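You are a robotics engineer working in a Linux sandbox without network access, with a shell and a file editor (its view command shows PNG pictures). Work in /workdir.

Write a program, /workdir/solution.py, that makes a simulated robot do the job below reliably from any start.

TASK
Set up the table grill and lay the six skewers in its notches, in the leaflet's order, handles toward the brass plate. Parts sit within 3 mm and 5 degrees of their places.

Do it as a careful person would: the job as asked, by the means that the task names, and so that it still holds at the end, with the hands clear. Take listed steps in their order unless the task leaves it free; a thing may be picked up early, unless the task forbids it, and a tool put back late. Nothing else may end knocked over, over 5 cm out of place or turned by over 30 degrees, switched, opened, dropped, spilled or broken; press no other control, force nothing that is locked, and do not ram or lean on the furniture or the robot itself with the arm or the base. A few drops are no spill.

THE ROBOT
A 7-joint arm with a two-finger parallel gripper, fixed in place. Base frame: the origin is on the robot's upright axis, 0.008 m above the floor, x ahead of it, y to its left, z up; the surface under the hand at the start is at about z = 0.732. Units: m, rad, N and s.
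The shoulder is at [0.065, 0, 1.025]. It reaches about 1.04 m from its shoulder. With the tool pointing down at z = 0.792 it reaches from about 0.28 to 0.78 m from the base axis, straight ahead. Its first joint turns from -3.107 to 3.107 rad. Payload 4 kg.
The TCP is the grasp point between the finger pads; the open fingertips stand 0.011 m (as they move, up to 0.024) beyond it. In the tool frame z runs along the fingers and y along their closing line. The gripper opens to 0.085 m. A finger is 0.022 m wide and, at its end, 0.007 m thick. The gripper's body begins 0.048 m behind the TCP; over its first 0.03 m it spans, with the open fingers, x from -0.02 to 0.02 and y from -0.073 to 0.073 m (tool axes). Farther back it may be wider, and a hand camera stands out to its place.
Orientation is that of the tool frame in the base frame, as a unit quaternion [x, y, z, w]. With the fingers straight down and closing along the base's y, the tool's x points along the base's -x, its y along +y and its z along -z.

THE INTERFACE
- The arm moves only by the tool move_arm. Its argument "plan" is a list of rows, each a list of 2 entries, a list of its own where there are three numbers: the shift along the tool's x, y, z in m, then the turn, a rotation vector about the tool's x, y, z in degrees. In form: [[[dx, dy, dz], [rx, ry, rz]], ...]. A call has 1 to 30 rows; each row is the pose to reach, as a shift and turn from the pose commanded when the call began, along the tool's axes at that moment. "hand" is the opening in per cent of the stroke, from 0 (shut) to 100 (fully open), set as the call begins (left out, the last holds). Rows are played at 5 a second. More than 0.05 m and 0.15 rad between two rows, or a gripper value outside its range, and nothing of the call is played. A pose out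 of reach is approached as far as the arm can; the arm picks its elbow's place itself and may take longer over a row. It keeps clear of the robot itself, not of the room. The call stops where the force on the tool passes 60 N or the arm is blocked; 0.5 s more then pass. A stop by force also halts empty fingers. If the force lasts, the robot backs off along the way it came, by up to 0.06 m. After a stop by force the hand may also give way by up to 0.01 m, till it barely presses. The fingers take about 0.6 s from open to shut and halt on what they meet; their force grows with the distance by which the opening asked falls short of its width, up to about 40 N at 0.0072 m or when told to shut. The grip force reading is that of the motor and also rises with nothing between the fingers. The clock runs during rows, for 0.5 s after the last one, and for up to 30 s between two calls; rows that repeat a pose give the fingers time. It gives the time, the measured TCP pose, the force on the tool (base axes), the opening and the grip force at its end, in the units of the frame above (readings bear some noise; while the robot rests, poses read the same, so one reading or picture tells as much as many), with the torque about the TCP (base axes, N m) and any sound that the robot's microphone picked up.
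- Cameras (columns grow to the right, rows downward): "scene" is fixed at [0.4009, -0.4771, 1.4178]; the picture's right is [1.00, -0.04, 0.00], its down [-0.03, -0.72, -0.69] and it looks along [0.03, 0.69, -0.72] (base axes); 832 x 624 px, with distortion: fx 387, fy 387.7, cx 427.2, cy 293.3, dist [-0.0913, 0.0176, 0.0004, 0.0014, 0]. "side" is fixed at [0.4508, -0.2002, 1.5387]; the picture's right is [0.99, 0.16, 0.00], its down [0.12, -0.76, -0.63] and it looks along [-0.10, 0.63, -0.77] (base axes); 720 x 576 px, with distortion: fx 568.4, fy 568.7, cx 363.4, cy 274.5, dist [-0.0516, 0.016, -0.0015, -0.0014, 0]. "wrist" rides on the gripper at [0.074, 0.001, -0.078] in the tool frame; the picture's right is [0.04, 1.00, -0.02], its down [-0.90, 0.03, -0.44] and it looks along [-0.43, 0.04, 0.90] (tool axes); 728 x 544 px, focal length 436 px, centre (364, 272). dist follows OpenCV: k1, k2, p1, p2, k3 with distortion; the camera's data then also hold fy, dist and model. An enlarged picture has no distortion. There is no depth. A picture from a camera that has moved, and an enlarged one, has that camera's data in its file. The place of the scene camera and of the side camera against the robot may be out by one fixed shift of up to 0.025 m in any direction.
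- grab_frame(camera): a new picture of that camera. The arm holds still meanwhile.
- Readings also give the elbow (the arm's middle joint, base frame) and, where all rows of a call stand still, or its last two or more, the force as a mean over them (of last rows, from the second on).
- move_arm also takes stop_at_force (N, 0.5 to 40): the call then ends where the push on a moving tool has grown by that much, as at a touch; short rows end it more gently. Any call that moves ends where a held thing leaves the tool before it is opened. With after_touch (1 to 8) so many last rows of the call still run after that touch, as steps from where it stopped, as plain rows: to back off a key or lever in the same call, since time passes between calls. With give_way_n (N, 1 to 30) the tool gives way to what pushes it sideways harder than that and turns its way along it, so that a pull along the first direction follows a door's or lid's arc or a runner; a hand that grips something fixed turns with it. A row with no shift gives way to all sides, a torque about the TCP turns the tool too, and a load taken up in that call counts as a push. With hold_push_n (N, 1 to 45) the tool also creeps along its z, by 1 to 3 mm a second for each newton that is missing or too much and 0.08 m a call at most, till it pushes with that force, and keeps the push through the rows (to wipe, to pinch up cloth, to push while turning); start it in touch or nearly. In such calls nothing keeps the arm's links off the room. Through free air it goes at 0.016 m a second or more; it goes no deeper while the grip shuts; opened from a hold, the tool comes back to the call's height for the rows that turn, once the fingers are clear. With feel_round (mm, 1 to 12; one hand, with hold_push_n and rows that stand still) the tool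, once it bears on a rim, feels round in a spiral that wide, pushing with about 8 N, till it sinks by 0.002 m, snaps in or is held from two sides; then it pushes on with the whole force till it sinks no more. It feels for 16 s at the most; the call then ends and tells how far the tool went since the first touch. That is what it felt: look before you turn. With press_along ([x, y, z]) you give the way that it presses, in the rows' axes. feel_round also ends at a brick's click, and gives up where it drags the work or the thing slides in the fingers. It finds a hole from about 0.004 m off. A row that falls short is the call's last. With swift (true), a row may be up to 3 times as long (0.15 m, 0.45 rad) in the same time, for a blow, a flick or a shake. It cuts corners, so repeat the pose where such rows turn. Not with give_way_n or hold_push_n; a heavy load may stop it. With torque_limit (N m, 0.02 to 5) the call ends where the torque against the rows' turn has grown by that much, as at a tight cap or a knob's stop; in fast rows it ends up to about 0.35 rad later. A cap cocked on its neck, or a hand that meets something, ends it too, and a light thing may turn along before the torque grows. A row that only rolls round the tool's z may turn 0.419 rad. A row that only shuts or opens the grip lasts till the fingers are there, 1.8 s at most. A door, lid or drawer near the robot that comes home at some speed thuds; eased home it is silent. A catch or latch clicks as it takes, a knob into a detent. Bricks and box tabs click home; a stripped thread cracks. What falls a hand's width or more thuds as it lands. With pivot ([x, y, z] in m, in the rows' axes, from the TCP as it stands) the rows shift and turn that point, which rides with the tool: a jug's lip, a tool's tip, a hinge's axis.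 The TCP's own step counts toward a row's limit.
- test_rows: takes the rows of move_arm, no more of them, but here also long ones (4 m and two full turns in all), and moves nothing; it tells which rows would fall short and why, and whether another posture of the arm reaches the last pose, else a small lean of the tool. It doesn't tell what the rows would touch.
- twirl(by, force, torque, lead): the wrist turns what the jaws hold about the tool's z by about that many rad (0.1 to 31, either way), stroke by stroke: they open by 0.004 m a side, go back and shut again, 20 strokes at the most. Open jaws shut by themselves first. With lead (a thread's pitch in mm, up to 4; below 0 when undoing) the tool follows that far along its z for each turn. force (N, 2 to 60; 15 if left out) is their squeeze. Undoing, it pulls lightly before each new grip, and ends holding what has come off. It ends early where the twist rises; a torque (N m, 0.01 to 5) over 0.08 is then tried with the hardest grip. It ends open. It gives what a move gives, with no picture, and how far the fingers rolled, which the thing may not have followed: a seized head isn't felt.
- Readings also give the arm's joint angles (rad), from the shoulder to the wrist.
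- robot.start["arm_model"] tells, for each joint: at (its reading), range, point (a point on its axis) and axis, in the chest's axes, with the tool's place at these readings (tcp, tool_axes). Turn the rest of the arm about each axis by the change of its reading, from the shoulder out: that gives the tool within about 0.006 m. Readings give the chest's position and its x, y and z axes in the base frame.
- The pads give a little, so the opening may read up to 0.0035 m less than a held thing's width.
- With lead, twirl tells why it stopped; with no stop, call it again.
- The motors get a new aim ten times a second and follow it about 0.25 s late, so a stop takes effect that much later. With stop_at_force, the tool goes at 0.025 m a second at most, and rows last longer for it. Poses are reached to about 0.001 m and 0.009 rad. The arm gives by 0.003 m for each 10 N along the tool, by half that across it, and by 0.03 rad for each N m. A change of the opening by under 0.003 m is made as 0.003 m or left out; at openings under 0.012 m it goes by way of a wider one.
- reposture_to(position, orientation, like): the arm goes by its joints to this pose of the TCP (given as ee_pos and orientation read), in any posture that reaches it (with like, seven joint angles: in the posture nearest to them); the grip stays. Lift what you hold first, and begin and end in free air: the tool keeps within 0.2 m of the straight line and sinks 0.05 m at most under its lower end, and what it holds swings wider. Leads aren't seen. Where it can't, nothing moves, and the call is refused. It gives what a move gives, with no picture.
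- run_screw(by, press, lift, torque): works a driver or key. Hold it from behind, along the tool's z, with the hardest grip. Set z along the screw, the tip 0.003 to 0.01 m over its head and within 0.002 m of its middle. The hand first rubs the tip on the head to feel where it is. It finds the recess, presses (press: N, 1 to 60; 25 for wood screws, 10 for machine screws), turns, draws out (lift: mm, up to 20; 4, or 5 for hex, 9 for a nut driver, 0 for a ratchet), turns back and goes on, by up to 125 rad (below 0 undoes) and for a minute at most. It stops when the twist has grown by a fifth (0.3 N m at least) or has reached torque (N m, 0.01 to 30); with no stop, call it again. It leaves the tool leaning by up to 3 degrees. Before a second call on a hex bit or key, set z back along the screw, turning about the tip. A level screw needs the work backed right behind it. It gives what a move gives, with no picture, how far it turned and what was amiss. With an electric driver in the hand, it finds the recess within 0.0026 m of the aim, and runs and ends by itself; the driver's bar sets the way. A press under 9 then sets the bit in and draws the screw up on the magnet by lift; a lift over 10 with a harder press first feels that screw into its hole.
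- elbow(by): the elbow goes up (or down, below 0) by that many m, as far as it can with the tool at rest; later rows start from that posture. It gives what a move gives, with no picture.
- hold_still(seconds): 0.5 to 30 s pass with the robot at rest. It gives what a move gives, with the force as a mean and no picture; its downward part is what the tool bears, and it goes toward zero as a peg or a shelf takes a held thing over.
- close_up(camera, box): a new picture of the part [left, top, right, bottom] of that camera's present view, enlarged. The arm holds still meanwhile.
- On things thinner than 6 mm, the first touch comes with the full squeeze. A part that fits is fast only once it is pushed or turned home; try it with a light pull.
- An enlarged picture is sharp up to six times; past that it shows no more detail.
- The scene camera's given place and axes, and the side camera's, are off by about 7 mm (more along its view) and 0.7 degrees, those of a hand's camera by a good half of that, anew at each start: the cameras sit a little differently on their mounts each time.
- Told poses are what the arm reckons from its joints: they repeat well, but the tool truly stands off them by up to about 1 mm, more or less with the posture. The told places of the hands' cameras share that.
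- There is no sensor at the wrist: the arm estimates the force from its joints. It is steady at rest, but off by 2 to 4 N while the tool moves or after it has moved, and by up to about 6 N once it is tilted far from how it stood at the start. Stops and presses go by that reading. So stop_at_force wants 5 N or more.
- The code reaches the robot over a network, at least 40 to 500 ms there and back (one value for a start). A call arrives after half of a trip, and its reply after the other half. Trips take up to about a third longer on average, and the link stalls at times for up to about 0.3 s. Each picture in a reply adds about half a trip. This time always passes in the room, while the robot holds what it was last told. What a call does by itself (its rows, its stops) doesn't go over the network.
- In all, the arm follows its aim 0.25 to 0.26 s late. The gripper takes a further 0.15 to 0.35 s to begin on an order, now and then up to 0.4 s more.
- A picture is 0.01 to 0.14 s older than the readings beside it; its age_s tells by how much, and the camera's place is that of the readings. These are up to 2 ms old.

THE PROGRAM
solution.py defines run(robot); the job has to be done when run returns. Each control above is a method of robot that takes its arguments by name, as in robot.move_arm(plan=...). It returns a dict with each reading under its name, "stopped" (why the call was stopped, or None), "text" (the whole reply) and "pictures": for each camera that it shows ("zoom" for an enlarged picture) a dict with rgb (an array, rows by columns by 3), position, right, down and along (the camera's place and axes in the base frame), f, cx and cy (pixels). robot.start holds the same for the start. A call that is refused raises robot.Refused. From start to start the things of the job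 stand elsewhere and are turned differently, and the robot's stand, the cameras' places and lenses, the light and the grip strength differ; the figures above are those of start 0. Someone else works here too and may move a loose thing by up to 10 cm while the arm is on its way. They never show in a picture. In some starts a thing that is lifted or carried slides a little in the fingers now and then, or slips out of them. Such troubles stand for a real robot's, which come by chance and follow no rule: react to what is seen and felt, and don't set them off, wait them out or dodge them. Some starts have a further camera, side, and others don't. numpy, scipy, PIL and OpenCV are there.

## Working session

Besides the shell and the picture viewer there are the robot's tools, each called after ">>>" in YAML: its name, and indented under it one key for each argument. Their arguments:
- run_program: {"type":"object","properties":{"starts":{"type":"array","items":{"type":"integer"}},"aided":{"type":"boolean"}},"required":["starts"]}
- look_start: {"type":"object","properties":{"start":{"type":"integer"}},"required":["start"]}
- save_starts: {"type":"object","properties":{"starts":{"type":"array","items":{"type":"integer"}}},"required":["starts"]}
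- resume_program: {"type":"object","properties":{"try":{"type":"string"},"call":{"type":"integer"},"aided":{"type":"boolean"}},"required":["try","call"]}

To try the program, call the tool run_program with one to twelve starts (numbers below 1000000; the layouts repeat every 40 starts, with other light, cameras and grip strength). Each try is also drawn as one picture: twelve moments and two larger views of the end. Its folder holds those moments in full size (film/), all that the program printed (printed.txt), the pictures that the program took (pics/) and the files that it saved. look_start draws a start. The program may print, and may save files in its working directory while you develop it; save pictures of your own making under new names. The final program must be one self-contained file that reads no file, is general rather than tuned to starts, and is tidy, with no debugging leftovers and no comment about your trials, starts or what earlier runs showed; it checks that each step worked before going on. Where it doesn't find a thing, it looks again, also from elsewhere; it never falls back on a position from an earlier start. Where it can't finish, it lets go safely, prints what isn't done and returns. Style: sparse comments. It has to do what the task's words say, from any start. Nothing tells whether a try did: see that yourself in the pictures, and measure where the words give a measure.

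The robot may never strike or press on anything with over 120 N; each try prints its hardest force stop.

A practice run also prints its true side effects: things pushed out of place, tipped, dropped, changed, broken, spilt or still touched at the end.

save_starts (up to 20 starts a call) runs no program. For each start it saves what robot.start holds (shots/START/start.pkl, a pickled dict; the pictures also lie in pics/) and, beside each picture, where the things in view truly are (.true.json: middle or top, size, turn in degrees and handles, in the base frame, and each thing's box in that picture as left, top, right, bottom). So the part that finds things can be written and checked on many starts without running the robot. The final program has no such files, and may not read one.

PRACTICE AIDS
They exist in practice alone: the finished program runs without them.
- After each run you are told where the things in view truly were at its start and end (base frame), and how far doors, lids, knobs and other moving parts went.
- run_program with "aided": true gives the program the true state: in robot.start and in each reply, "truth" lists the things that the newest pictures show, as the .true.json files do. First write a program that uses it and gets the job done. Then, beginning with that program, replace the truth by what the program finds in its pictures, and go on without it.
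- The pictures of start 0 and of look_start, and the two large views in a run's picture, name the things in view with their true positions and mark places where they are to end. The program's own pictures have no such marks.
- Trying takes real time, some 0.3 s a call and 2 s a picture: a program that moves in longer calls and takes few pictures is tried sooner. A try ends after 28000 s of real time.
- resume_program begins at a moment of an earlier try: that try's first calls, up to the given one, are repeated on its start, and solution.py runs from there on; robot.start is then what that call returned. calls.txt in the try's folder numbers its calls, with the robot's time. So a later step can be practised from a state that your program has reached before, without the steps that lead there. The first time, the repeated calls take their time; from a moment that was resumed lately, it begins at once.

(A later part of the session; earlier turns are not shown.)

```bash
cd /workdir && cat src/30_detect.py src/40_arm.py
```

```text
# ---------------------------------------------------------------- searching a picture for a shape

FLAT = (20, 20, 0, 0, 0, 10, 0)
FOOD_SPOTS = np.array([(x, y, 5) for x in range(-32, 33, 2) for y in (-4, 0, 4)])


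class Palette:
    """The tones of white and of the table top under this light."""

    def __init__(self, views, table):
        grid = np.stack(np.meshgrid(*[np.arange(-1, 1, 0.008)] * 2, [table]), -1).reshape(-1, 1, 3)
        grid = grid[np.abs(np.hypot(grid[:, 0, 0], grid[:, 0, 1]) - 0.62) < 0.2][::2]
        tones = np.vstack([sample(cv2.blur(v.tones, (5, 5)), v.project(grid))[v.shows(grid)] for v in views])
        tones = tones[tones[:, 0] < np.log(250)]
        bright = tones[tones[:, 0] > np.percentile(tones[:, 0], 75)]
        warmth = bright[:, 1:].sum(1)
        self.white = np.median(bright[warmth <= np.percentile(warmth, 30)], axis=0)
        warm = (tones - self.white)[:, 1:].sum(1) > 0.25
        self.wood = np.median(tones[warm] if warm.any() else tones, axis=0)

    def likeness(self, tone, tones):
        colour, wood = (tones - self.white)[..., 1:], (self.wood - self.white)[1:]
        if tone == "food":
            beyond = colour - np.clip(colour @ wood / (wood @ wood), 0, 1)[..., None] * wood
            return np.clip(np.linalg.norm(beyond, axis=-1) / 0.25 - 0.3, 0, 1)
        grey = np.clip(1.5 - 1.6 * np.linalg.norm(colour, axis=-1) / np.linalg.norm(wood), 0, 1)
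        return grey if tone == "grey" else grey * np.clip((self.wood[0] + 0.35 - tones[..., 0]) / 0.35, 0, 1)

    def food(self, view, points):
        """Which food shows at these points, by the vote of their hues."""
        colour = (sample(cv2.blur(view.tones, (3, 3)), view.project(points)) - self.white)[view.shows(points), 1:]
        hue = np.arctan2(colour[:, 1], colour[:, 0])[np.linalg.norm(colour, axis=1) > 0.25] / DEG
        votes = {"mince": np.sum((hue > -25) & (hue < 38)), "chicken": np.sum((hue > 48) & (hue < 95)),
                 "pepper": np.sum(hue > 105)}
        kind = max(votes, key=votes.get)
        return kind if votes[kind] > 0.3 * max(len(colour), 10) else None


def edge_maps(tones, shown):
    """Edge directions, as the cosine and sine of the doubled angle."""
    dx, dy = (cv2.Sobel(tones, -1, i, 1 - i, scale=1 / 8) for i in (1, 0))
    power = (dx * dx + dy * dy).sum(2) + 0.05 ** 2
    return [(dx * dx - dy * dy).sum(2) / power * shown, 2 * (dx * dy).sum(2) / power * shown]


def plane_maps(view, palette, tone, grid):
    """Edge directions and a tone on a grid of points, at half the grid's resolution."""
    pixels = view.project(grid)
    tones = cv2.GaussianBlur(sample(view.tones, pixels), (0, 0), 0.8)
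    shown = cv2.erode(sample(view.clear, pixels), np.ones((3, 3)))
    maps = [m - 0.7 * cv2.blur(m, (21, 21)) for m in edge_maps(tones, shown)]
    maps.append((palette.likeness(tone, tones) - 0.3) * shown)
    return [cv2.GaussianBlur(m.astype(np.float32), (0, 0), 1.2)[::2, ::2] for m in maps]


def templates(shape, scale, yaw, cell, size):
    """The counterparts of plane_maps for each level of a shape, wrapped round the origin."""
    spin = frame(turn=UP * yaw)[:2, :2]

    def stamp(points, values):
        image = np.zeros(size, np.float32)
        at = np.round(points @ spin.T * scale / cell).astype(int)
        np.add.at(image, (at[:, 1] % size[0], at[:, 0] % size[1]), values)
        return image

    doubled = 2 * (np.arctan2(shape.tangents[:, 1], shape.tangents[:, 0]) + yaw) + np.pi
    on_level = [np.abs(shape.points[:, 2] - level * MM) < 0.1 * MM for level in shape.levels]
    weights = shape.weights / shape.weights[np.any(on_level, axis=0)].sum()
    outline = (shape.points + np.cross(shape.tangents, UP) * shape.radius[:, None])[:, :2]
    images = [stamp(outline[on], (weights * wave(doubled))[on]) for on in on_level for wave in (np.cos, np.sin)]
    pitch = 0.7 * cell / scale / MM
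    spots = np.stack(np.meshgrid(np.arange(-160, 160, pitch), np.arange(-90, 90, pitch)), -1).reshape(-1, 2)
    sign = np.zeros(len(spots))
    for low, high, half, value in shape.patches[::-1]:
        sign[(spots[:, 0] > low) & (spots[:, 0] < high) & (np.abs(spots[:, 1]) < half)] = value
    values = 0.4 * ((sign > 0) / (sign > 0).sum() - (sign < 0) / (sign < 0).sum())
    return images + [stamp(spots[sign != 0] * MM, values[sign != 0])]


def search(view, palette, shape, plane, scales, count, radius=0.6, cell=2.5 * MM, yaws=None):
    """The likeliest poses of a shape that lies on a plane, within a radius of the plane's origin."""
    coarse = np.stack(np.meshgrid(*[np.linspace(-radius, radius, 41)] * 2, [0]), -1)[:, :, 0]
    shown = coarse[view.shows(apply(plane, coarse))]
    if len(shown) < 20:
        return []
    low, high = shown.min(0) - radius / 20, shown.max(0) + radius / 20
    xs, ys = (np.arange(low[i], high[i], cell / 2) for i in (0, 1))
    layers = [plane_maps(view, palette, shape.tone,
                         apply(plane, np.stack(np.meshgrid(xs, ys, [level * MM * np.mean(scales)]), -1)[:, :, 0]))
              for level in shape.levels]
    maps = [m for layer in layers for m in layer[:2]] + [layers[0][2]]
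    rows, cols = maps[0].shape
    size = [fft.next_fast_len(n + int(0.16 * max(scales) / cell), True) for n in (rows, cols)]
    spectra = fft.rfft2(np.array(maps), size)
    options = list(itertools.product(scales, np.arange(0, shape.turns, 3) * DEG if yaws is None else yaws))
    best, choice = np.full((rows, cols), -1.0), np.zeros((rows, cols), int)
    for i, (scale, yaw) in enumerate(options):
        pattern = fft.rfft2(np.array(templates(shape, scale, yaw, cell, size)))
        score = fft.irfft2((spectra * pattern.conj()).sum(0), size)[:rows, :cols]
        choice[score > best] = i
        best = np.maximum(best, score)
    peaks = np.argwhere(best == ndimage.maximum_filter(best, 9))
    found = []
    for row, col in sorted(peaks, key=lambda at: -best[at[0], at[1]])[:count]:
        scale, yaw = options[choice[row, col]]
        found.append(Thing(shape, plane @ frame((xs[2 * col], ys[2 * row], 0), UP * yaw), scale, best[row, col]))
    return found


def hunt(views, palette, guesses, leeway, pivot=(0, 0, 0)):
    """Search widely round some guesses of a thing's pose, in ever smaller random steps."""
    thing, shape, random = guesses[0], guesses[0].shape, np.random.default_rng(0)
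    poses = np.array([guess.pose for guess in guesses])
    spine = np.linspace(*shape.patches[0][:2], 9)[:, None] * MM * thing.scale
    maps = [np.dstack([*edge_maps(cv2.GaussianBlur(view.tones, (0, 0), 0.8), view.clear),
                       palette.likeness(shape.tone, view.tones) * view.clear]).astype(np.float32) for view in views]
    for share, blur in ((1, 5), (0.5, 3.5), (0.25, 2.5), (0.12, 1.8), (0.06, 1.2)):
        steps = random.normal(size=(2500, 7)) * leeway * LEEWAY_UNITS * share
        poses = np.vstack([poses, random.choice(poses, len(steps)) @ frame(steps[:, :3], steps[:, 3:6], pivot)])
        score = np.zeros(len(poses))
        for view, image in zip(views, maps):
            image = cv2.GaussianBlur(image, (0, 0), blur)
            _, pixels, along = outline(view, thing, poses)
            found, x, y = sample(image, pixels), along[..., 0], along[..., 1]
            agree = np.tanh(0.7 * blur * (found[..., 0] * (y * y - x * x) - found[..., 1] * 2 * x * y))
            tone = sample(image, view.project(poses[:, None, :3, 3] + spine * poses[:, None, :3, 0]))[..., 2]
            score += np.average(agree, 1, shape.weights) + 0.3 * tone.mean(1)
        poses = poses[np.argsort(-score)[:40]]
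    return best_seen(fit(views, thing.at(pose), np.array(leeway) / 3, pivot=pivot) for pose in poses[:24:4])


def best_seen(things):
    return max(things, key=lambda thing: thing.support * min(thing.seen, 0.6) ** 0.5, default=None)

# ---------------------------------------------------------------- the arm

DOWN = np.diag([1.0, -1.0, -1.0, 1.0])
FOLDED = 0.255


def split(pose):
    """A tool's orientation as a yaw, and a lean about a level axis that turns with the yaw."""
    upright = pose @ DOWN
    _, _, z, w = Rotation.from_matrix(upright[:3, :3]).as_quat()
    yaw = 2 * np.arctan2(z, w)
    return yaw, turn_of(frame(turn=-UP * yaw) @ upright)


class Arm:
    def __init__(self, robot):
        self.robot, self.correction, self.held_width = robot, None, None
        start, model = robot.start, robot.start["arm_model"]
        joints = np.array(model["point"])
        self.shoulder = np.array(start["chest position"]) + [*joints[0, :2], joints[1, 2]]
        self.upper_arm, self.forearm = np.linalg.norm(joints[3] - joints[1]), np.linalg.norm(joints[5] - joints[3])
        self.hand_length, self.most_bend = np.linalg.norm(model["tcp"] - joints[5]), model["range"][5][1] - 3 * DEG
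        self.note(start)
        self.aim = self.pose
        self.mount = inverse(self.pose) @ camera_pose(start["pictures"]["wrist"])

    def note(self, reply):
        self.pose = frame(reply["ee_pos"], Rotation.from_quat(reply["orientation"]).as_rotvec())
        self.opening, self.squeeze = reply["width"], reply["gripper_force"]
        self.joints = reply["joint angles"]

    def look(self):
        picture = self.robot.grab_frame(camera="wrist")["pictures"]["wrist"]
        return View(picture, self.pose, self.opening, self.correction)

    def polar(self, point):
        x, y = (point - self.shoulder)[:2]
        return np.hypot(x, y), np.arctan2(y, x)

    def wrist(self, pose):
        return pose[:3, 3] - self.hand_length * pose[:3, 2]

    def spare_reach(self, pose):
        """About how much farther out the arm could hold this pose, for its length and its wrist's bend."""
        line = self.wrist(pose) - self.shoulder
        span = np.linalg.norm(line)
        cosine = (span ** 2 + self.forearm ** 2 - self.upper_arm ** 2) / (2 * span * self.forearm)
        slope = np.arcsin(line[2] / span) - np.arccos(np.clip(cosine, -1, 1))
        bend = np.arccos(np.clip((np.cos(slope) * unit(line * [1, 1, 0]) + np.sin(slope) * UP) @ pose[:3, 2], -1, 1))
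        return min(self.upper_arm + self.forearm - 4 * MM - span, 0.1 * (self.most_bend - bend))

    def twist(self, pose):
        """About what the last joint reads at this pose: nought with the camera on the far side."""
        return wrap(split(pose)[0] - self.polar(self.wrist(pose))[1])

    def facing(self, point, twist, lean):
        """A tool orientation for working at a point, with the fingers leaning away from the robot."""
        azimuth = self.polar(point)[1]
        return frame(turn=heading(azimuth - np.pi / 2) * lean) @ frame(turn=UP * (azimuth + twist)) @ DOWN

    def with_camera_at(self, eye, orientation, spare=0.012):
        return self.within_reach(frame(eye - (orientation @ self.mount)[:3, 3]) @ orientation, spare)

    def within_reach(self, pose, spare=0.0):
        """The pose, shifted toward the robot or away from it as far as need be."""
        inward = -heading(self.polar(self.wrist(pose))[1])
        for _ in range(30):
            too_far = spare - self.spare_reach(pose)
            too_near = spare + FOLDED - np.linalg.norm(self.wrist(pose) - self.shoulder)
            if max(too_far, too_near) < 0.05 * MM:
                break
            pose = frame(inward * (-too_near if too_near > 0 else 0.7 * too_far)) @ pose
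        return pose

    def play(self, poses, **options):
        """Run through these poses; tells why the arm stopped short, if it did."""
        for first in range(0, len(poses), 30):
            chunk = poses[first:first + 30]
            plan = [[step[:3, 3].tolist(), (turn_of(step) / DEG).tolist()] for step in inverse(self.aim) @ chunk]
            try:
                reply = self.robot.move_arm(plan=plan, **options)
            except self.robot.Refused as refusal:
                raise Trouble(f"a move was refused ({refusal})") from refusal
            self.note(reply)
            shift, turn = apart(self.pose, chunk[-1])
            fell_short = "out of reach" in reply["text"] or shift > 8 * MM or turn > 3 * DEG
            stopped = reply["stopped"] or ("out of reach" if fell_short else None)
            self.aim = self.pose if stopped else chunk[-1]
            if self.held_width and not self.feels(self.held_width, 6):
                self.held_width = None
                raise Trouble("it slipped out of the fingers")
            if stopped:
                return stopped
        return None

    def feels(self, width, readings):
        """Whether the fingers press on something of about this width."""
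        for _ in range(readings):
            if self.opening > width / 3 and self.squeeze > 0.45:
                return True
            self.note(self.robot.hold_still(seconds=0.5))
        return False

    @staticmethod
    def line(start, end, stride=0.035, swing=0.12):
        shift, turn = apart(start, end)
        count = max(1, int(np.ceil(max(shift / stride, turn / swing))))
        step = inverse(start) @ end
        return [start @ frame(step[:3, 3] * i / count, turn_of(step) * i / count) for i in range(1, count + 1)]

    def move(self, target, stride=0.035, **options):
        return self.play(self.line(self.aim, target, stride), **options)

    def route(self, target, height, radius):
        """Go up to a height, draw in to a radius, swing round the base, and come down on the target."""
        def state(pose, twist):
            distance, azimuth = self.polar(pose[:3, 3])
            yaw, lean = split(pose)
            return np.array([distance, azimuth, pose[2, 3], twist + wrap(yaw - azimuth - twist), *lean])

        def pose_at(s):
            place = [*(self.shoulder + s[0] * heading(s[1]))[:2], s[2]]
            return self.within_reach(frame(place, UP * (s[1] + s[3])) @ frame(turn=s[4:]) @ DOWN)

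        start = state(self.aim, self.joints[6] + wrap(self.twist(self.aim) - self.joints[6]))
        end = state(target, self.twist(target))
        if abs(end[3] - start[3]) > 340 * DEG and abs(self.twist(target)) > 172 * DEG:
            end[3] = start[3] + wrap(end[3] - start[3])
        corners = [start, start.copy(), start.copy(), end.copy(), end.copy(), end]
        for corner in corners[1:5]:
            corner[2] = max(corner[2], height)
        if abs(end[3] - start[3]) > 30 * DEG or abs(end[1] - start[1]) > 10 * DEG:
            for corner in corners[2:4]:
                corner[0] = min(corner[0], radius + 0.7 * (corner[2] - height))
        poses = [self.aim]
        for a, b in zip(corners, corners[1:]):
            count = int(np.ceil(np.linalg.norm((b - a) / [0.035, 0.06, 0.035, 0.115, 0.1, 0.1, 0.1]) - 1e-6))
            for i in range(1, count + 1):
                poses += self.line(poses[-1], pose_at(a + (b - a) * i / count), 0.048, 0.145)
        return poses[1:] + self.line(poses[-1], target)

    def settle(self, target, points, tolerance):
        """Correct the aim until these points, fixed to the tool, stand where the target puts them."""
        for _ in range(3):
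            if np.linalg.norm((apply(self.pose, points) - apply(target, points))[:, :2], axis=1).max() < tolerance:
                break
            error = inverse(self.pose) @ target
            self.move(self.aim @ frame(0.7 * error[:3, 3], 0.7 * turn_of(error)))

    def grip(self, opening):
        self.play([self.aim], hand=float(np.clip(100 * opening / STROKE, 0, 100)))

    def release(self, opening):
        self.held_width = None
        for _ in range(3):
            self.grip(opening)
            if self.opening > opening - 2.5 * MM:
                return
        raise Trouble("the fingers did not open")

    def unfold(self):
        """Take an elbow-up posture that leaves the last joint half a turn each way."""
        here = np.clip(self.polar(self.pose[:3, 3])[1], -80 * DEG, 80 * DEG)
        for share, (radius, rise) in itertools.product((1, 0.7, 0.4), ((0.48, 0.15), (0.55, 0.2))):
            azimuth = share * here
            place = self.shoulder + radius * heading(azimuth) + rise * UP
            target = frame(place) @ self.facing(place, 0, 20 * DEG)
            try:
                reply = self.robot.reposture_to(position=place.tolist(), like=[azimuth, 0.2, 0, 1.3, 0, 1.2, 0],
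                                                orientation=Rotation.from_matrix(target[:3, :3]).as_quat().tolist())
            except self.robot.Refused:
                continue
            self.note(reply)
            self.aim = self.pose if reply["stopped"] else target
            return
        raise Trouble("the arm found no way into its working posture")
```

```bash
cd /workdir && cat src/50_scene.py src/60_grasp.py
```

```text
# ---------------------------------------------------------------- what stands where

USUAL_TABLE = 0.735
CLEAR = 0.135
SIZES = (0.89, 0.93, 0.97, 1.01, 1.05)
SURE = {"grill": 0.55, "basket": 0.75, "rail": 0.72, "skewer": 0.55}
RESTING_HEIGHTS = {BASKET: (0,), RAIL: (0,), FALLEN_RAIL: (7,), SKEWER: (PLATE_FLOOR + FOOD_R, FOOD_R)}


def fit_plane(points):
    """The leaning plane that holds most of the points; x is level, z points up and out."""
    trios = points[np.random.default_rng(0).integers(len(points), size=(3, 3000))]
    normals = unit(np.cross(trios[1] - trios[0], trios[2] - trios[0]))
    near = np.abs(normals @ points.T - (normals * trios[0]).sum(1)[:, None]) < 2 * MM
    points = points[near[np.argmax(near.sum(1) * (np.abs(np.abs(normals[:, 2]) - 0.5) < 0.4))]]
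    normal = np.linalg.svd(points - points.mean(0))[2][2]
    normal *= np.sign(normal[2])
    level, plane = unit(np.cross(UP, normal)), frame(points.mean(0))
    plane[:3, :3] = np.c_[level, np.cross(normal, level), normal]
    return plane


def coincide(a, b):
    return a.shape.name == b.shape.name and min(a.distance(b.place), b.distance(a.place)) < 3 * MM


def distinct(things):
    """Of things that would lie in one another, keep the best seen."""
    kept = []
    for thing in sorted(things, key=lambda t: -t.support * t.seen):
        if not any(coincide(thing, other) for other in kept):
            kept.append(thing)
    return kept


def freedom(shape, shift, turn):
    """Leeway in every way that shows in a shape's outline."""
    return shift, shift, shift, turn if shape is BASKET else 0, turn, turn, 0


class Scene:
    """The grill's frame has the brass plate on its -y side. A loose part without support is only a guess."""

    def __init__(self, arm):
        self.arm, self.table, self.loose, self.placed = arm, USUAL_TABLE, [], {}
        self.grill = self.leaflet = self.palette = self.scale = None

    def obstacles(self, but=None):
        parts = [thing for thing in self.loose if thing.support and thing is not but]
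        return [self.grill, self.leaflet, *self.placed.values(), *parts]

    def go(self, target, above=0.03, load=np.zeros((0, 3))):
        """Travel over the things on the table and round the leaflet, with a load of points in tool axes."""
        arm, points = self.arm, np.vstack([hand_points(STROKE), load])
        widest = arm.polar(self.grill.place)[0] + (0.02 if self.leaflet else -0.08) if self.grill else 0.5
        for _ in range(3):
            for radius in np.linspace(max(widest, 0.36), max(widest - 0.16, 0.36), 5):
                route = arm.route(target, self.table + CLEAR + above, radius)
                room = [self.leaflet.distance(apply(pose, points)).min() if self.leaflet else 1 for pose in route]
                if min(room) >= min(0.035, room[0], room[-1]):
                    break
            stopped = arm.play(route)
            if not stopped or apart(arm.pose, target)[0] < 5 * MM and apart(arm.pose, target)[1] < 3 * DEG:
                return
            if "out of reach" not in stopped and "left the tool" not in stopped:
                break
            widest -= 0.05
        raise Trouble("the arm was stopped on its way")

    def look(self, tool):
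        self.go(tool)
        if self.arm.opening < 0.9 * STROKE:
            self.arm.grip(STROKE)
        return self.arm.look()

    def look_from(self, eye, orientation):
        return self.look(self.arm.with_camera_at(eye, orientation))

    def look_twice(self, point, yaw, height):
        """Two views down on a point, from either side of a line with this yaw."""
        arm = self.arm
        radius, azimuth = arm.polar(point)
        lean = np.interp(radius, (0.32, 0.46), (0, 22 * DEG))
        orientation = frame(turn=UP * wrap(4 * (yaw - azimuth)) / 4) @ arm.facing(point, 0, lean)
        sight = (orientation @ arm.mount)[:3, 2]
        middle = arm.with_camera_at(point + height * sight / sight[2], orientation)
        tools = [frame(side * 0.06 * heading(yaw + np.pi / 2)) @ middle for side in (1, -1)]
        shift = max(((arm.within_reach(tool, 0.012) - tool)[:3, 3] for tool in tools), key=np.linalg.norm)
        return [self.look(frame(shift) @ tool) for tool in sorted(tools, key=lambda t: apart(t, arm.pose)[0])]

    def overview(self, azimuth, radius):
        eye = np.array([*(self.arm.shoulder + radius * heading(azimuth))[:2], self.table + 0.52])
        return self.look_from(eye, self.arm.facing(eye, 0, 26 * DEG))

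    def find_grill(self, shift):
        here, views, found = self.arm.polar(self.arm.pose[:3, 3])[1], [], []
        for azimuth in sorted(np.arange(-40, 111, 30) * DEG, key=lambda a: abs(a - here) + 0.6 * abs(a - 0.6)):
            view = self.overview(azimuth + 5 * shift, 0.5 - shift)
            views.append(view)
            self.palette = Palette(views, self.table)
            guesses = search(view, self.palette, GRILL, frame([*view.pose[:2, 3], self.table]), SIZES, 3)
            found += [fit([view], guess, (20, 20, 0, 0, 0, 10, 3)) for guess in guesses]
            self.grill = best_seen(thing for thing in found if thing.seen > 0.4)
            dbg('grill', [(round(g.support, 2), round(f.support, 2), round(f.seen, 2)) for g, f in zip(guesses, found[-3:])])
            if self.grill and self.grill.support > 0.78 and self.grill.seen > 0.6:
                break
        if not self.grill or self.grill.support < SURE["grill"]:
            raise Trouble("the grill was not found")

    def survey(self):
        """Find and measure the grill, looking again from elsewhere if need be; gives the leaflet's order."""
        for shift in ((0, 0, 0), (0.02, 0.02, 0.04), (-0.03, -0.03, 0.02)):
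            try:
                self.find_grill(shift[2])
                return self.measure(np.array(shift))
            except Trouble as trouble:
                print(f"Looking again: {trouble}.")
        raise Trouble("the grill and its leaflet could not be made out")

    def measure(self, shift):
        """Look at the grill from all round, to calibrate the camera and to read the leaflet."""
        arm, centre = self.arm, self.grill.place + shift
        radius, azimuth = arm.polar(centre)
        out, left = heading(azimuth), heading(azimuth + np.pi / 2)
        if self.grill.pose[:3, 1] @ out < 0:
            self.grill.pose = self.grill.pose @ HALF_TURN
        front = -self.grill.pose[:3, 1]
        askew = wrap(yaw_of(self.grill.pose) + np.pi / 2 - azimuth)
        side = -1 if askew > 0 else 1
        wide = [self.overview(azimuth + turn * DEG, radius - 0.04) for turn in (30, 0, -30)]
        stations = [(-90, 0, -0.1 * side * left + 0.33 * UP), (0, 12, 0.05 * out + 0.30 * UP),
                    (90, 0, 0.1 * side * left + 0.33 * UP), (130, 15, -0.1 * out + 0.16 * side * left + 0.36 * UP),
                    (165, 12, -0.04 * out - 0.08 * left + 0.37 * UP), (165, 22, -0.14 * out + 0.04 * left + 0.31 * UP),
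                    (min(165, 180 - abs(askew) / DEG), 5, 0.22 * front + 0.28 * UP)]
        near = [self.look_from(centre + offset, arm.facing(centre + offset, side * twist * DEG, lean * DEG))
                for twist, lean, offset in stations]
        arm.correction, points = calibrate(wide + near)
        self.palette = Palette(wide, self.table)
        guesses = [guess for rise in (-0.012, 0, 0.012, 0.024)
                   for guess in search(near[1], self.palette, GRILL, raised(self.grill.pose, rise), SIZES, 1, 0.22,
                                       yaws=np.arange(-4, 5, 2) * DEG)]
        fits = [fit(wide + near[:3], guess, (20, 20, 20, 0, 0, 10, 5), 6 * MM) for guess in guesses]
        self.grill = fit(near, max(fits, key=lambda t: t.support), (5, 5, 5, 0, 0, 2, 2), 2 * MM)
        self.table, self.scale = self.grill.place[2], self.grill.scale
        dbg('calib', len(points), (arm.correction * 1e3).round(1), [round(f.support, 2) for f in fits], chk(self.grill))
        if self.grill.support < SURE["grill"]:
            raise Trouble("the grill could not be measured")
        if not self.brass_in_front(near[-1]):
            self.grill.pose = self.grill.pose @ HALF_TURN
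        self.loose = distinct(t for view in wide for shape in (BASKET, RAIL, SKEWER) for t in self.spot(view, shape))
        dbg('loose', *[chk(t) for t in self.loose], sep='\n      ')
        return self.read_leaflet(near[3:], points)

    def brass_in_front(self, view):
        spots = self.grill.point([(x, -57, z) for x in range(-30, 31, 3) for z in range(30, 66, 3)])
        colour = sample(cv2.blur(view.tones, (3, 3)), view.project(spots)) - self.palette.white
        dbg('brass', np.mean(colour[:, 2] > 0.3), view.shows(spots).mean(), np.percentile(colour[:, 2], [10, 50, 75, 90]).round(2))
        return np.mean(colour[:, 2] > 0.3) > 0.15

    def read_leaflet(self, views, points):
        gap = self.grill.distance(points)
        points = points[(points[:, 2] > self.table + 0.015) & (gap > 0.02) & (gap < 0.45)]
        if len(points) < 12:
            raise Trouble("the leaflet was not found")
        plane = fit_plane(points)
        guesses = [guess for view in views for guess in search(view, self.palette, LEAFLET, plane,
                                                               np.arange(0.34, 0.48, 0.008), 1, 0.35, 1.2 * MM, [0])]
        self.leaflet = max((fit(views, guess, (9, 9, 1, 0, 0, 2, 3), 2 * MM) for guess in guesses),
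                           key=lambda t: t.support * t.seen)
        readings = [tuple(self.palette.food(view, self.leaflet.point(FOOD_SPOTS[:, [1, 0, 2]] * [1, 1, 0] + [x, 0, 0]))
                          for x in NOTCHES) for view in views]
        dbg('leaflet', [round(g.support, 2) for g in guesses], self.leaflet.support, self.leaflet.scale, [''.join(str(k)[0] for k in r) for r in readings])
        readings = [reading for reading in readings if all(reading)]
        if not readings or self.leaflet.support < 0.6:
            raise Trouble("the leaflet could not be read")
        return max(readings, key=readings.count)

    def level(self, point, millimetres, yaw=0.0):
        return frame([*point[:2], self.table + millimetres * MM * self.scale], UP * yaw)

    def kind_of(self, views, thing):
        if thing.shape is not SKEWER:
            return thing.kind
        spots = thing.point(FOOD_SPOTS)
        kinds = {self.palette.food(view, spots) for view in views if view.shows(spots).mean() > 0.3}
        return kinds.pop() if len(kinds) == 1 else None

    def is_there(self, views, thing, slack=0.0):
        return (thing.support > SURE[thing.shape.name] - slack and thing.seen > 0.7
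                and thing.kind and thing.kind == self.kind_of(views, thing))

    def candidates(self, view, shape, height, radius):
        guesses = search(view, self.palette, shape, self.level(view.pose[:3, 3], height), [self.scale],
                         10 if shape is SKEWER else 5, radius)
        for guess in guesses:
            guess.kind = self.kind_of([view], guess)
        return guesses

    def spot(self, view, shape, radius=0.6):
        """The parts of this shape that a view shows lying on the table or on a plate."""
        fits = [fit([view], guess, FLAT) for guess in self.candidates(view, shape, RESTING_HEIGHTS[shape][0], radius)
                if guess.kind and (guess.support > 0.4 or shape is not SKEWER)]
        return distinct(t for t in fits if self.is_there([view], t) and self.grill.distance(t.place) > 0)

    def refine(self, views, guess):
        """Fit a part as resting level on the table or a plate or, where that fits clearly worse, freely in space."""
        free = fit(views, guess, freedom(guess.shape, 5, 3))
        rests = [self.level(free.place, height, yaw_of(free.pose)) for height in RESTING_HEIGHTS[free.shape]]
        rest = best_seen(fit(views, free.at(pose), FLAT) for pose in rests if apart(pose, free.pose)[0] < 0.02)
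        if rest and rest.support > free.support - 0.06:
            return rest
        if free.shape is SKEWER:
            free.pose = free.pose @ frame(turn=(-np.arctan2(*free.pose[2, 1:3]), 0, 0))
        return free

    def has_room(self, thing):
        """Whether a part could lie there, on the table and outside the grill's walls and the placed parts."""
        return (np.vstack(thing.boxes())[:, 2].min() > self.table - 6 * MM and self.grill.distance(thing.place) > -3 * MM
                and not any(coincide(thing, other) for other in self.placed.values()))

    def seek(self, views, kind):
        """The loose parts of this kind in two views, however they lie."""
        found, eye = [], views[0].pose[:3, 3]
        for shape in {"basket": [BASKET], "rail": [RAIL, FALLEN_RAIL]}.get(kind, [SKEWER]):
            lowest = RESTING_HEIGHTS[shape][-1]
            for height in (lowest, lowest + 40, lowest + 80):
                for guess in [g for g in self.candidates(views[0], shape, height, 0.35) if g.kind == kind][:3]:
                    thing = self.refine(views, guess)
                    if thing.support < SURE[shape.name] + 0.15:
                        rises = np.outer(np.linspace(-0.03, 0.03, 7), unit(eye - guess.place))
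                        wide = hunt(views, self.palette, [guess.at(frame(rise) @ guess.pose @ turn) for rise in rises
                                                          for turn in (frame(), HALF_TURN)],
                                    np.multiply(freedom(shape, 5, 5), (2, 1, 1, 3, 4, 1, 0)))
                        thing = best_seen([thing, self.refine(views, wide)])
                    if self.is_there(views, thing) and self.has_room(thing):
                        found.append(thing)
        dbg('seek', *[chk(t) for t in found], sep='\n      ')
        return distinct(found)

    def note(self, found):
        self.loose = found + [t for t in self.loose if not any(coincide(t, other) for other in found)]

    def examine(self, guess):
        """Look closely where a loose part should be; gives the parts of its kind that are there."""
        self.loose.remove(guess)
        views = self.look_twice(guess.point((-25 if guess.shape is SKEWER else 0, 0, 0)), yaw_of(guess.pose),
                                0.27 if guess.support else 0.38)
        if guess.shape is not BASKET:
            self.note(self.spot(views[0], SKEWER if guess.shape is SKEWER else RAIL, 0.3))
        thing = self.refine(views, guess)
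        dbg('examine', chk(thing))
        found = [thing] if self.is_there(views, thing, -0.05) else self.seek(views, guess.kind)
        self.note(found)
        return found

    def find(self, kind, near):
        """Yield the loose parts of this kind, the nearest to a point first; then search the whole table for more."""
        def nearness(thing):
            return np.linalg.norm(thing.place - near) * bool(thing.support)

        for guess in sorted((thing for thing in self.loose if thing.kind == kind), key=nearness):
            if guess in self.loose:
                yield from sorted(self.examine(guess), key=nearness)
        out = heading(self.arm.polar(self.grill.place)[1])
        for ahead, left in ((0, 0), (-0.18, 0), (-0.15, 0.3), (0.05, 0.3), (0.05, -0.3), (-0.15, -0.3),
                            (-0.1, -0.52), (-0.1, 0.52)):
            point = self.grill.place + ahead * out + left * np.cross(UP, out)
            views = self.look_twice(point, self.arm.polar(point)[1], 0.38)
            found = self.seek(views, kind) or self.seek(views[::-1], kind)
            self.note(found)
            yield from sorted(found, key=nearness)

    def look_at_grill(self):
        """Two views down on the grill, which is followed if it has been moved."""
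        for height in (0.28, 0.4, 0.28):
            views = self.look_twice(self.grill.point((0, -25, RIM)), yaw_of(self.grill.pose) + np.pi / 2, height)
            grill = fit(views, self.grill, (3, 3, 0, 0, 0, 1, 0))
            dbg('grill', chk(grill))
            if grill.support > 0.65:
                self.grill = grill
                return views
            guesses = search(views[0], self.palette, self.grill.shape, self.grill.pose, [self.scale], 3, 0.3,
                             yaws=np.arange(-60, 61, 3) * DEG)
            grill = best_seen([grill] + [fit(views, guess, FLAT) for guess in guesses])
            if grill.support > SURE["grill"]:
                self.grill = grill
        if grill.support < SURE["grill"]:
            raise Trouble("the grill is not to be seen")
        return views


# ---------------------------------------------------------------- choosing a grasp

def either_way(*amounts):
    return [0] + [side * amount for amount in amounts for side in (1, -1)]


# The fingers close along a part's y and reach down to a floor. In its own mm and degrees, best choices first.
Grip = namedtuple("Grip", "width middle floors spots plays leans rolls tilts")
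LEANS = range(-24, 25, 6)
GRIPS = {BASKET: Grip(14, 36, (30,), (0,), (22,), LEANS, (0,), [(0, 0, 0)]),
         RAIL: Grip(14, 10, (4, 12), either_way(40), (20, 8), LEANS, either_way(8, 16),
                    [(angle, 0, 0) for angle in either_way(1.5, 3, 4, 5, 6)]),
         FALLEN_RAIL: Grip(26, 2, (-3, 0), either_way(40), (20, 8), LEANS, (0,),
                           [(angle, 0, 0) for angle in either_way(5)]),
         SKEWER: Grip(2 * FOOD_R, 0, (-7.5, -4), (-12, 0, -24, 12), (8, 4.5), range(-42, 43, 6), either_way(7, 14),
                      [(0, angle, 0) for angle in either_way(3, 6)])}
CORNER_GRIP = Grip(29, 13, (-6.5,), (0,), (9,), (0,), (50, -50), [(angle, 0, 0) for angle in either_way(4, 8, 12)[1:]])
HANDLE_GRIP = Grip(2 * HANDLE_R, 0, (-6, -3), (-92, -110), (12, 7), range(-36, 37, 6), either_way(7, 14), [])

# The tool's pose in the part's frame: as the fingers close, and once the part has lined up with their pads.
Grasp = namedtuple("Grasp", "cost hold settled pivot width opening grip")
IMPOSSIBLE, CRAMPED = 100, 30


@functools.lru_cache(None)
def hand_points(opening):
    """Points on the fingers, the gripper's body and the camera, in tool axes."""
    points = [a + (b - a) * share for hull in finger_hulls(opening)
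              for a, b in itertools.combinations(hull, 2) for share in (0, 0.5, 1)]
    points += [radius * heading(a * DEG) + z * UP for a in range(0, 360, 45)
               for radius, z in ((0.042, -0.09), (0.05, -0.16), (0.055, -0.24), (0.06, -0.32))]
    points += itertools.product((-0.075, 0.1), (-0.045, 0, 0.045), (-0.07, -0.13))
    return np.unique(np.round(points, 4), axis=0)


def grasps(thing, grip):
    size = MM * thing.scale
    width = grip.width * size
    for yaw, floor, spot, lean, roll in itertools.product((0, 180), grip.floors, grip.spots, grip.leans, grip.rolls):
        pivot = np.array([spot, 0, grip.middle]) * size
        hold = frame(pivot, (0, lean * DEG, 0)) @ frame(turn=UP * yaw * DEG) @ DOWN
        rolled = frame(turn=(roll * DEG, 0, 0), pivot=pivot)
        corners = apply(rolled @ hold, [(x, y, fingertip(width)) for x in (-0.011, 0.011)
                                        for y in (-width / 2 - 2 * MM, width / 2 + 2 * MM)])
        hold = drawn_back(hold, (corners[:, 2].min() - floor * size) / (rolled @ hold)[2, 2])
        cost = (lean / 30) ** 2 + (abs(roll) - abs(grip.rolls[0])) / 4 + abs(spot - grip.spots[0]) / 8
        cost += 3 * grip.floors.index(floor)
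        for narrowed, play in enumerate(grip.plays):
            yield Grasp(cost + narrowed, rolled @ hold, rolled @ hold if grip is CORNER_GRIP else hold,
                        pivot, width, width + play * MM, grip)


def strain(arm, tool):
    """What a tool pose costs for want of reach and of play in the wrist, and for its slant."""
    spare = min(arm.spare_reach(tool), np.linalg.norm(arm.wrist(tool) - arm.shoulder) - FOLDED)
    if spare < 0:
        return IMPOSSIBLE
    return (np.interp(spare, (0, 0.004, 0.02), (5, 1.5, 0)) + 8 * (1 + tool[2, 2])
            + np.interp(abs(arm.twist(tool)) / DEG, (0, 160, 172, 180), (0, 0.3, 3, 8)))


def crowding(tool, opening, obstacles):
    """What a tool pose costs for want of room."""
    points = apply(tool, hand_points(opening))
    room = min(thing.distance(points).min() for thing in obstacles)
    return np.interp(room, (-0.006, -0.002, 0, 0.002, 0.006), (IMPOSSIBLE, CRAMPED, 10, 4, 0))


def choose_tilt(arm, grasp, goal, entry, obstacles):
    """The cost of setting a part down at a goal, and the tool's pose for it: tilted a little where reach is short."""
    best = IMPOSSIBLE, None
    for tilt in grasp.grip.tilts:
        tool = goal @ frame(turn=np.multiply(tilt, DEG), pivot=grasp.pivot) @ grasp.settled
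        cost = np.linalg.norm(tilt) * (0.4 if grasp.grip is CORNER_GRIP else 3)
        if cost < best[0]:
            cost += strain(arm, raised(tool, entry + 4 * MM))
        if cost < best[0]:
            cost += crowding(tool, grasp.opening, obstacles)
        if cost < best[0]:
            best = cost, tool
    return best


def choose_grasp(scene, thing, grip, goals=(), entry=0.0):
    """The best grasp, if any, for taking a part and setting it down at one of some goals, and that goal."""
    arm, obstacles = scene.arm, scene.obstacles(but=thing)
    ground = np.clip(np.vstack(thing.boxes())[:, 2].min() + MM, scene.table, scene.table + PLATE_RIM * MM * scene.scale)
    options = [(grasp.cost + max(strain(arm, drawn_back(thing.pose @ grasp.hold, back)) for back in (0, 0.01)), grasp)
               for grasp in grasps(thing, grip)]
    least, best = IMPOSSIBLE, (None, None)
    for cost, grasp in sorted(options, key=lambda option: option[0]):
        tool = thing.pose @ grasp.hold
        if cost >= least or apply(tool, hand_points(grasp.opening))[:, 2].min() < ground - MM:
            continue
        cost += crowding(tool, grasp.opening, obstacles)
        for goal in goals or [None]:
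            total = cost + (choose_tilt(arm, grasp, goal, entry, obstacles)[0] if goals and cost < least else 0)
            if total < least:
                least, best = total, (grasp._replace(cost=total), goal)
    dbg('grasp', *(['cost %.1f yaw %d' % (least, round(split(best[0].hold)[0] / DEG)), (np.arcsin(best[0].hold[:2, 2]) / DEG).round(), (best[0].hold[:3, 3] * 1e3).round(), round(best[0].opening * 1e3)] if best[0] else []))
    return best
```

```bash
cd /workdir && cat src/65_transfer.py src/70_job.py
```

```text
# ---------------------------------------------------------------- moving one part

PINCH = {"mince": 0.9, "chicken": 1.3, "pepper": 1.3}
IN_HAND = {"skewer": (0.5, 0.5, 1, 0, 1, 0.7, 0), "basket": (3, 1, 2, 0.3, 3, 1, 0), "rail": (3, 1, 3, 0.3, 3, 1, 0)}
SLIDING = (9, 0.5, 9, 0, 9, 0.5, 0)
NUDGES = ((0, 0), (0, 0), (1.2, 0), (-1.2, 0), (0, 1.2), (0, -1.2))


class Transfer:
    """Once taken, the held part has its pose in tool axes. The goal is in the grill's frame."""

    def __init__(self, scene, thing, grasp, goal=None, entry=0.0):
        self.scene, self.arm, self.thing, self.grasp = scene, scene.arm, thing, grasp
        self.goal, self.entry, self.held = goal, entry, None

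    def still_there(self):
        seen = fit([self.arm.look()], self.thing, (1, 1, 0, 0, 0, 0.5, 0), 3 * MM)
        dbg('still there', chk(seen))
        if seen.support < 0.4:
            raise Trouble("it is no longer where it was seen")

    def approach(self):
        arm, target = self.arm, self.thing.pose @ self.grasp.hold
        arm.grip(self.grasp.opening)
        self.scene.go(arm.within_reach(drawn_back(target, 0.04)))
        self.still_there()
        if arm.move(target, 4 * MM, stop_at_force=7) and apart(arm.pose, target)[0] > 2.5 * MM:
            raise Trouble("the fingers met something")
        self.still_there()

    def pinch(self):
        """Food bears a few newtons only, so the fingers close just far enough to touch it."""
        for less in np.arange(PINCH[self.thing.kind], 5, 0.5):
            self.arm.grip(self.grasp.width - less * MM)
            dbg('pinch', less, self.arm.opening, self.arm.squeeze)
            if self.arm.feels(self.grasp.width, 3):
                return
            self.arm.release(self.grasp.opening)
        raise Trouble("the fingers closed on nothing")

    def take(self):
        arm, thing, grasp = self.arm, self.thing, self.grasp
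        self.approach()
        if thing.shape is SKEWER:
            self.pinch()
        else:
            arm.grip(0)
        off = (inverse(arm.pose) @ thing.pose @ grasp.hold)[:3, 3]
        dbg('width', arm.opening, arm.squeeze, (off * 1e3).round(1))
        if abs(arm.opening - grasp.width) > 5 * MM:
            raise Trouble("the fingers did not close on it")
        arm.held_width, self.held = arm.opening, thing.at(frame(off * [1, 0, 1]) @ inverse(grasp.settled))

    def inspect(self):
        """See how the part sits in the fingers now; gives the view with the part blanked out."""
        view, pivot, name = self.arm.look(), self.grasp.pivot, self.held.shape.name
        guess = self.held.at(view.tool @ self.held.pose)
        seen = fit([view], guess, IN_HAND[name], 2.5 * MM, pivot)
        if seen.support < SURE[name]:
            slid = hunt([view], self.scene.palette, [guess], SLIDING, pivot)
            dbg('SLID?', round(seen.support, 2), round(slid.support, 2))
            if slid.support > seen.support + 0.12:
                seen = slid
        dbg('in hand', (apply(inverse(guess.pose) @ seen.pose, pivot) * 1e3 - pivot * 1e3).round(1), (turn_of(inverse(guess.pose) @ seen.pose) / DEG).round(1), chk(seen), self.arm.squeeze)
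        if seen.support > 0.4:
            self.held = seen.at(inverse(view.tool) @ seen.pose)
        for box in seen.boxes():
            view.hide(box)
        return view

    def seated(self):
        """The tool's pose that seats the part as it is held now."""
        grasp = self.grasp._replace(settled=inverse(self.held.pose))
        tool = choose_tilt(self.arm, grasp, self.scene.grill.pose @ self.goal, self.entry, self.scene.obstacles())[1]
        if tool is None:
            raise Trouble("it cannot be set down as it is held")
        return tool

    def ends(self):
        return self.held.point([(x, 0, 0) for x in self.held.shape.solids[0, :, 0] / MM])

    def bring(self):
        """Carry the part over the grill, and check both there."""
        arm, scene = self.arm, self.scene
        arm.move(arm.within_reach(raised(arm.aim, 0.03)), 0.01)
        hover, load = raised(self.seated(), self.entry + 0.07), np.vstack(self.held.boxes())
        if self.grasp.grip is GRIPS[RAIL]:
            hover[:3, 3] += (scene.grill.place - hover[:3, 3] + 0.07 * hover[:3, 0]) * [1, 1, 0] + 0.02 * UP
        hanging = max(-(load @ tool[2, :3]).min() for tool in (arm.pose, hover))
        scene.go(arm.within_reach(hover), hanging, load)
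        grill = fit([self.inspect()], scene.grill, (1, 1, 0, 0, 0, 0.4, 0), 2 * MM)
        dbg('check grill', chk(grill))
        if grill.seen > 0.1 and grill.support < 0.4:
            raise Trouble("the grill is no longer where it was seen")
        if grill.seen > 0.35:
            scene.grill = grill

    def lower(self, nudge):
        """Lower the part into its place; tells whether it went all the way."""
        arm, entry = self.arm, self.entry
        arm.move(arm.within_reach(raised(self.seated(), entry + 0.03)), 0.025)
        arm.move(arm.within_reach(raised(self.seated(), entry + 0.008)), 0.012)
        self.inspect()
        target = frame(self.scene.grill.pose[:3, :2] @ nudge * MM) @ self.seated()
        above, due = arm.within_reach(raised(target, entry + 3 * MM)), apply(target, self.ends())
        arm.move(above, 0.006)
        arm.settle(above, self.ends(), 0.5 * MM)
        arm.move(raised(arm.aim, -entry - 3.5 * MM), 2.5 * MM, stop_at_force=8)
        dbg('down', ((apply(arm.pose, self.ends()) - due) @ self.scene.grill.pose[:3, :3] * 1e3).round(1).tolist(), 'slant %.0f' % (np.arccos(-target[2, 2]) / DEG))
        if self.grasp.grip is GRIPS[RAIL]:
            self.inspect()
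        dbg('gap %.1f' % ((apply(arm.pose, self.ends()) - due)[:, 2].max() * 1e3))
        if (apply(arm.pose, self.ends()) - due)[:, 2].max() < 5 * MM:
            return True
        arm.move(arm.within_reach(raised(arm.aim, entry + 0.008)), 0.006)
        return False

    def put_back(self):
        arm, target = self.arm, self.thing.pose @ inverse(self.held.pose)
        self.scene.go(arm.within_reach(raised(target, 0.06)), 0.08)
        arm.move(arm.within_reach(raised(target, 0.03)))
        arm.move(target, 3 * MM, stop_at_force=8)

    def let_go(self):
        self.arm.release(self.grasp.opening)
        self.arm.move(self.arm.within_reach(drawn_back(self.arm.aim, 0.035)), 0.012)

    def carry(self):
        """Whatever happens, the hand ends empty and the part's likely whereabouts are noted."""
        scene, thing = self.scene, self.thing
        try:
            self.take()
            scene.loose.remove(thing)
            self.bring()
            if not any(self.lower(nudge) for nudge in NUDGES):
                raise Trouble("it did not go into its place")
            scene.note([thing.at(scene.grill.pose @ self.goal)])
        except Trouble:
            if self.arm.held_width:
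                scene.note([thing])
                self.put_back()
            elif self.held:
                last = self.arm.pose @ self.held.pose
                below = scene.level(last[:3, 3], RESTING_HEIGHTS[thing.shape][0], yaw_of(last))
                scene.loose.append(Thing(thing.shape, below, thing.scale, kind=thing.kind))
            raise
        finally:
            self.let_go()

    def slide(self, distance):
        """Shift the part sideways where it lies, with the fingers loosely round it."""
        shift = frame(heading(yaw_of(self.thing.pose) + np.pi / 2) * distance)
        try:
            self.approach()
            self.arm.grip(self.grasp.width + 2 * MM)
            self.arm.move(self.arm.within_reach(shift @ self.arm.aim), 3 * MM, stop_at_force=6)
            self.thing.pose = shift @ self.thing.pose
        finally:
            self.let_go()


# ---------------------------------------------------------------- the job

SEATED = {BASKET: (4, 4, 3, 2, 2, 2, 0), RAIL: (4, 4, 4, 0, 2, 2, 0), SKEWER: (4, 4, 0, 0, 0, 2, 0)}


class Slot:
    """A place on the grill, in its mm, and the height from which a part has to enter it straight."""

    def __init__(self, name, shape, kind, place, yaw, entry):
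        self.name, self.shape, self.kind = name, shape, kind
        self.place, self.yaw, self.entry, self.tries = np.array(place), yaw, entry, 0

    def due(self, grill):
        pose = grill.pose @ frame(self.place * MM * grill.scale, UP * self.yaw * DEG)
        return Thing(self.shape, pose, grill.scale, kind=self.kind)


class Job:
    MOST_TRIES = 10

    def __init__(self, robot):
        self.arm = Arm(robot)
        self.scene = Scene(self.arm)
        self.slots, self.far_side = [], 1

    def prepare(self):
        self.arm.unfold()
        order, grill = self.scene.survey(), self.scene.grill
        self.far_side = np.sign(grill.pose[:3, 1] @ heading(self.arm.polar(grill.place)[1]))
        self.slots = [Slot(f"basket {i + 1}", BASKET, "basket", (x, 0, FLOOR), 90, RIM - FLOOR)
                      for i, x in enumerate((-BAY_X, BAY_X))]
        self.slots += [Slot(f"rail {i + 1}", RAIL, "rail", (0, self.far_side * y, RIM), 0, PIN_TOP - RIM)
                       for i, y in enumerate((PIN_Y, -PIN_Y))]
        self.slots += [Slot(f"skewer {i + 1} ({kind})", SKEWER, kind, (NOTCHES[i], 0, RIM + NOTCH_FLOOR + ROD_R), 90,
                            RAIL_TOP - NOTCH_FLOOR) for i, kind in enumerate(order)]

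    def make_room(self, thing):
        """Slide a skewer by its handle away from what lies against its food; tells whether that can be done."""
        scene, obstacles = self.scene, self.scene.obstacles(but=thing)

        def room(shift):
            points = thing.point([(x, shift, 0) for x in range(-120, 80, 10)])
            return min(other.distance(points).min() for other in obstacles)

        shifts = [side * far for side in (1, -1) for far in (10, 15, 20, 25, 30)
                  if min(room(side * near) for near in range(5, far + 1, 5)) > room(0)]
        grasp = choose_grasp(scene, thing, HANDLE_GRIP)[0]
        if not shifts or not grasp or thing.place[2] > scene.table + 0.025:
            return False
        Transfer(scene, thing, grasp).slide(max(shifts, key=room) * MM)
        return True

    def stage(self, thing, slot):
        """The grip and place for a part's next move: a fallen rail is laid on the baskets' tabs and stood up there."""
        if thing.shape is not FALLEN_RAIL:
            return GRIPS[thing.shape], slot
        lying = Slot("tabs", FALLEN_RAIL, "rail", (0, 0, FLOOR + TAB_TOP + 7), 90 + 90 * self.far_side, 5)
        shift, turn = apart(thing.pose, lying.due(self.scene.grill).pose)
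        if shift > 10 * MM or turn > 10 * DEG:
            return GRIPS[FALLEN_RAIL], lying
        thing.shape, thing.pose = RAIL, thing.pose @ frame((0, -13 * MM * thing.scale, 0), (-np.pi / 2, 0, 0))
        return CORNER_GRIP, Slot("tabs", RAIL, "rail", (0, 0, FLOOR + TAB_TOP), 0, 5)

    def fill(self, slot):
        """Make one move toward filling a slot."""
        scene = self.scene
        for thing in scene.find(slot.kind, slot.due(scene.grill).place):
            dbg('==', slot.name, 'FALLEN' * (thing.shape is FALLEN_RAIL), chk(thing))
            grip, place = self.stage(thing, slot)
            due, entry = place.due(scene.grill).pose, place.entry * MM * scene.scale
            goals = [due @ frame(turn=UP * turn * DEG) for turn in range(0, 360, thing.shape.turns)]
            grasp, goal = choose_grasp(scene, thing, grip, goals, entry)
            cramped = not grasp or grasp.cost > CRAMPED and slot.tries < 4
            if thing.shape is SKEWER and cramped and self.make_room(thing):
                return
            if grasp:
                Transfer(scene, thing, grasp, inverse(scene.grill.pose) @ goal, entry).carry()
                return
        slot.tries += self.MOST_TRIES // 2
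        raise Trouble("no such part was found that the hand can take")

    def expect_rails(self):
        """Give the grill's shape the rails that have been set on it."""
        scene = self.scene
        scene.grill.shape = grill_shape([
            slot.place[1] for slot in self.slots if slot.shape is RAIL
            and (slot in scene.placed or any(coincide(thing, slot.due(scene.grill)) for thing in scene.loose))])

    def review(self, shape):
        """Look which of the slots for this shape hold their parts true."""
        scene = self.scene
        self.expect_rails()
        views = scene.look_at_grill()
        scene.placed = {slot: slot.due(scene.grill) for slot in scene.placed}
        for slot in (slot for slot in self.slots if slot.shape is shape and slot.tries):
            due = slot.due(scene.grill)
            part = fit(views, due, SEATED[shape])
            error, there = inverse(due.pose) @ part.pose, scene.is_there(views, part, 0.1)
            limit = 2.7 if slot in scene.placed or slot.tries > 2 else 2.0
            dbg('review', slot.name, (error[:3, 3] * 1e3).round(1), (turn_of(error) / DEG).round(1), chk(part))
            if (there and np.hypot(*error[:2, 3]) < limit * MM and abs(error[2, 3]) < 4 * MM
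                    and np.linalg.norm(turn_of(error)) < (1.5 if shape is RAIL else 3.5) * DEG):
                scene.placed[slot] = due
                scene.loose = [thing for thing in scene.loose if not coincide(thing, due)]
            elif scene.placed.pop(slot, None) or there:
                dbg('NOT IN PLACE', slot.name)
                scene.note([part if there else due])

    def open_slots(self):
        return [slot for slot in self.slots if slot not in self.scene.placed]

    def work(self):
        for shape in (BASKET, RAIL, SKEWER):
            while todo := [s for s in self.open_slots() if s.shape is shape and s.tries < self.MOST_TRIES]:
                slot = todo[0]
                slot.tries += 1
                try:
                    self.fill(slot)
                except Trouble as trouble:
                    print(f"{slot.name}: {trouble}.")
                    dbg('TROUBLE', trouble)
                self.review(shape)
            if any(slot.shape is shape for slot in self.open_slots()):
                raise Trouble(f"not every {shape.name} could be placed")


def run(robot):
    job = Job(robot)
    try:
        job.prepare()
        job.work()
        print("The grill is set up and the six skewers lie in its notches.")
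    except Trouble as trouble:
        undone = ", ".join(slot.name for slot in job.open_slots()) if job.slots else "the whole job"
        print(f"Stopped: {trouble}. Not done: {undone or 'the last check'}.")
    with contextlib.suppress(Trouble):
        job.arm.move(job.arm.within_reach(raised(job.arm.aim, 0.06)))
```

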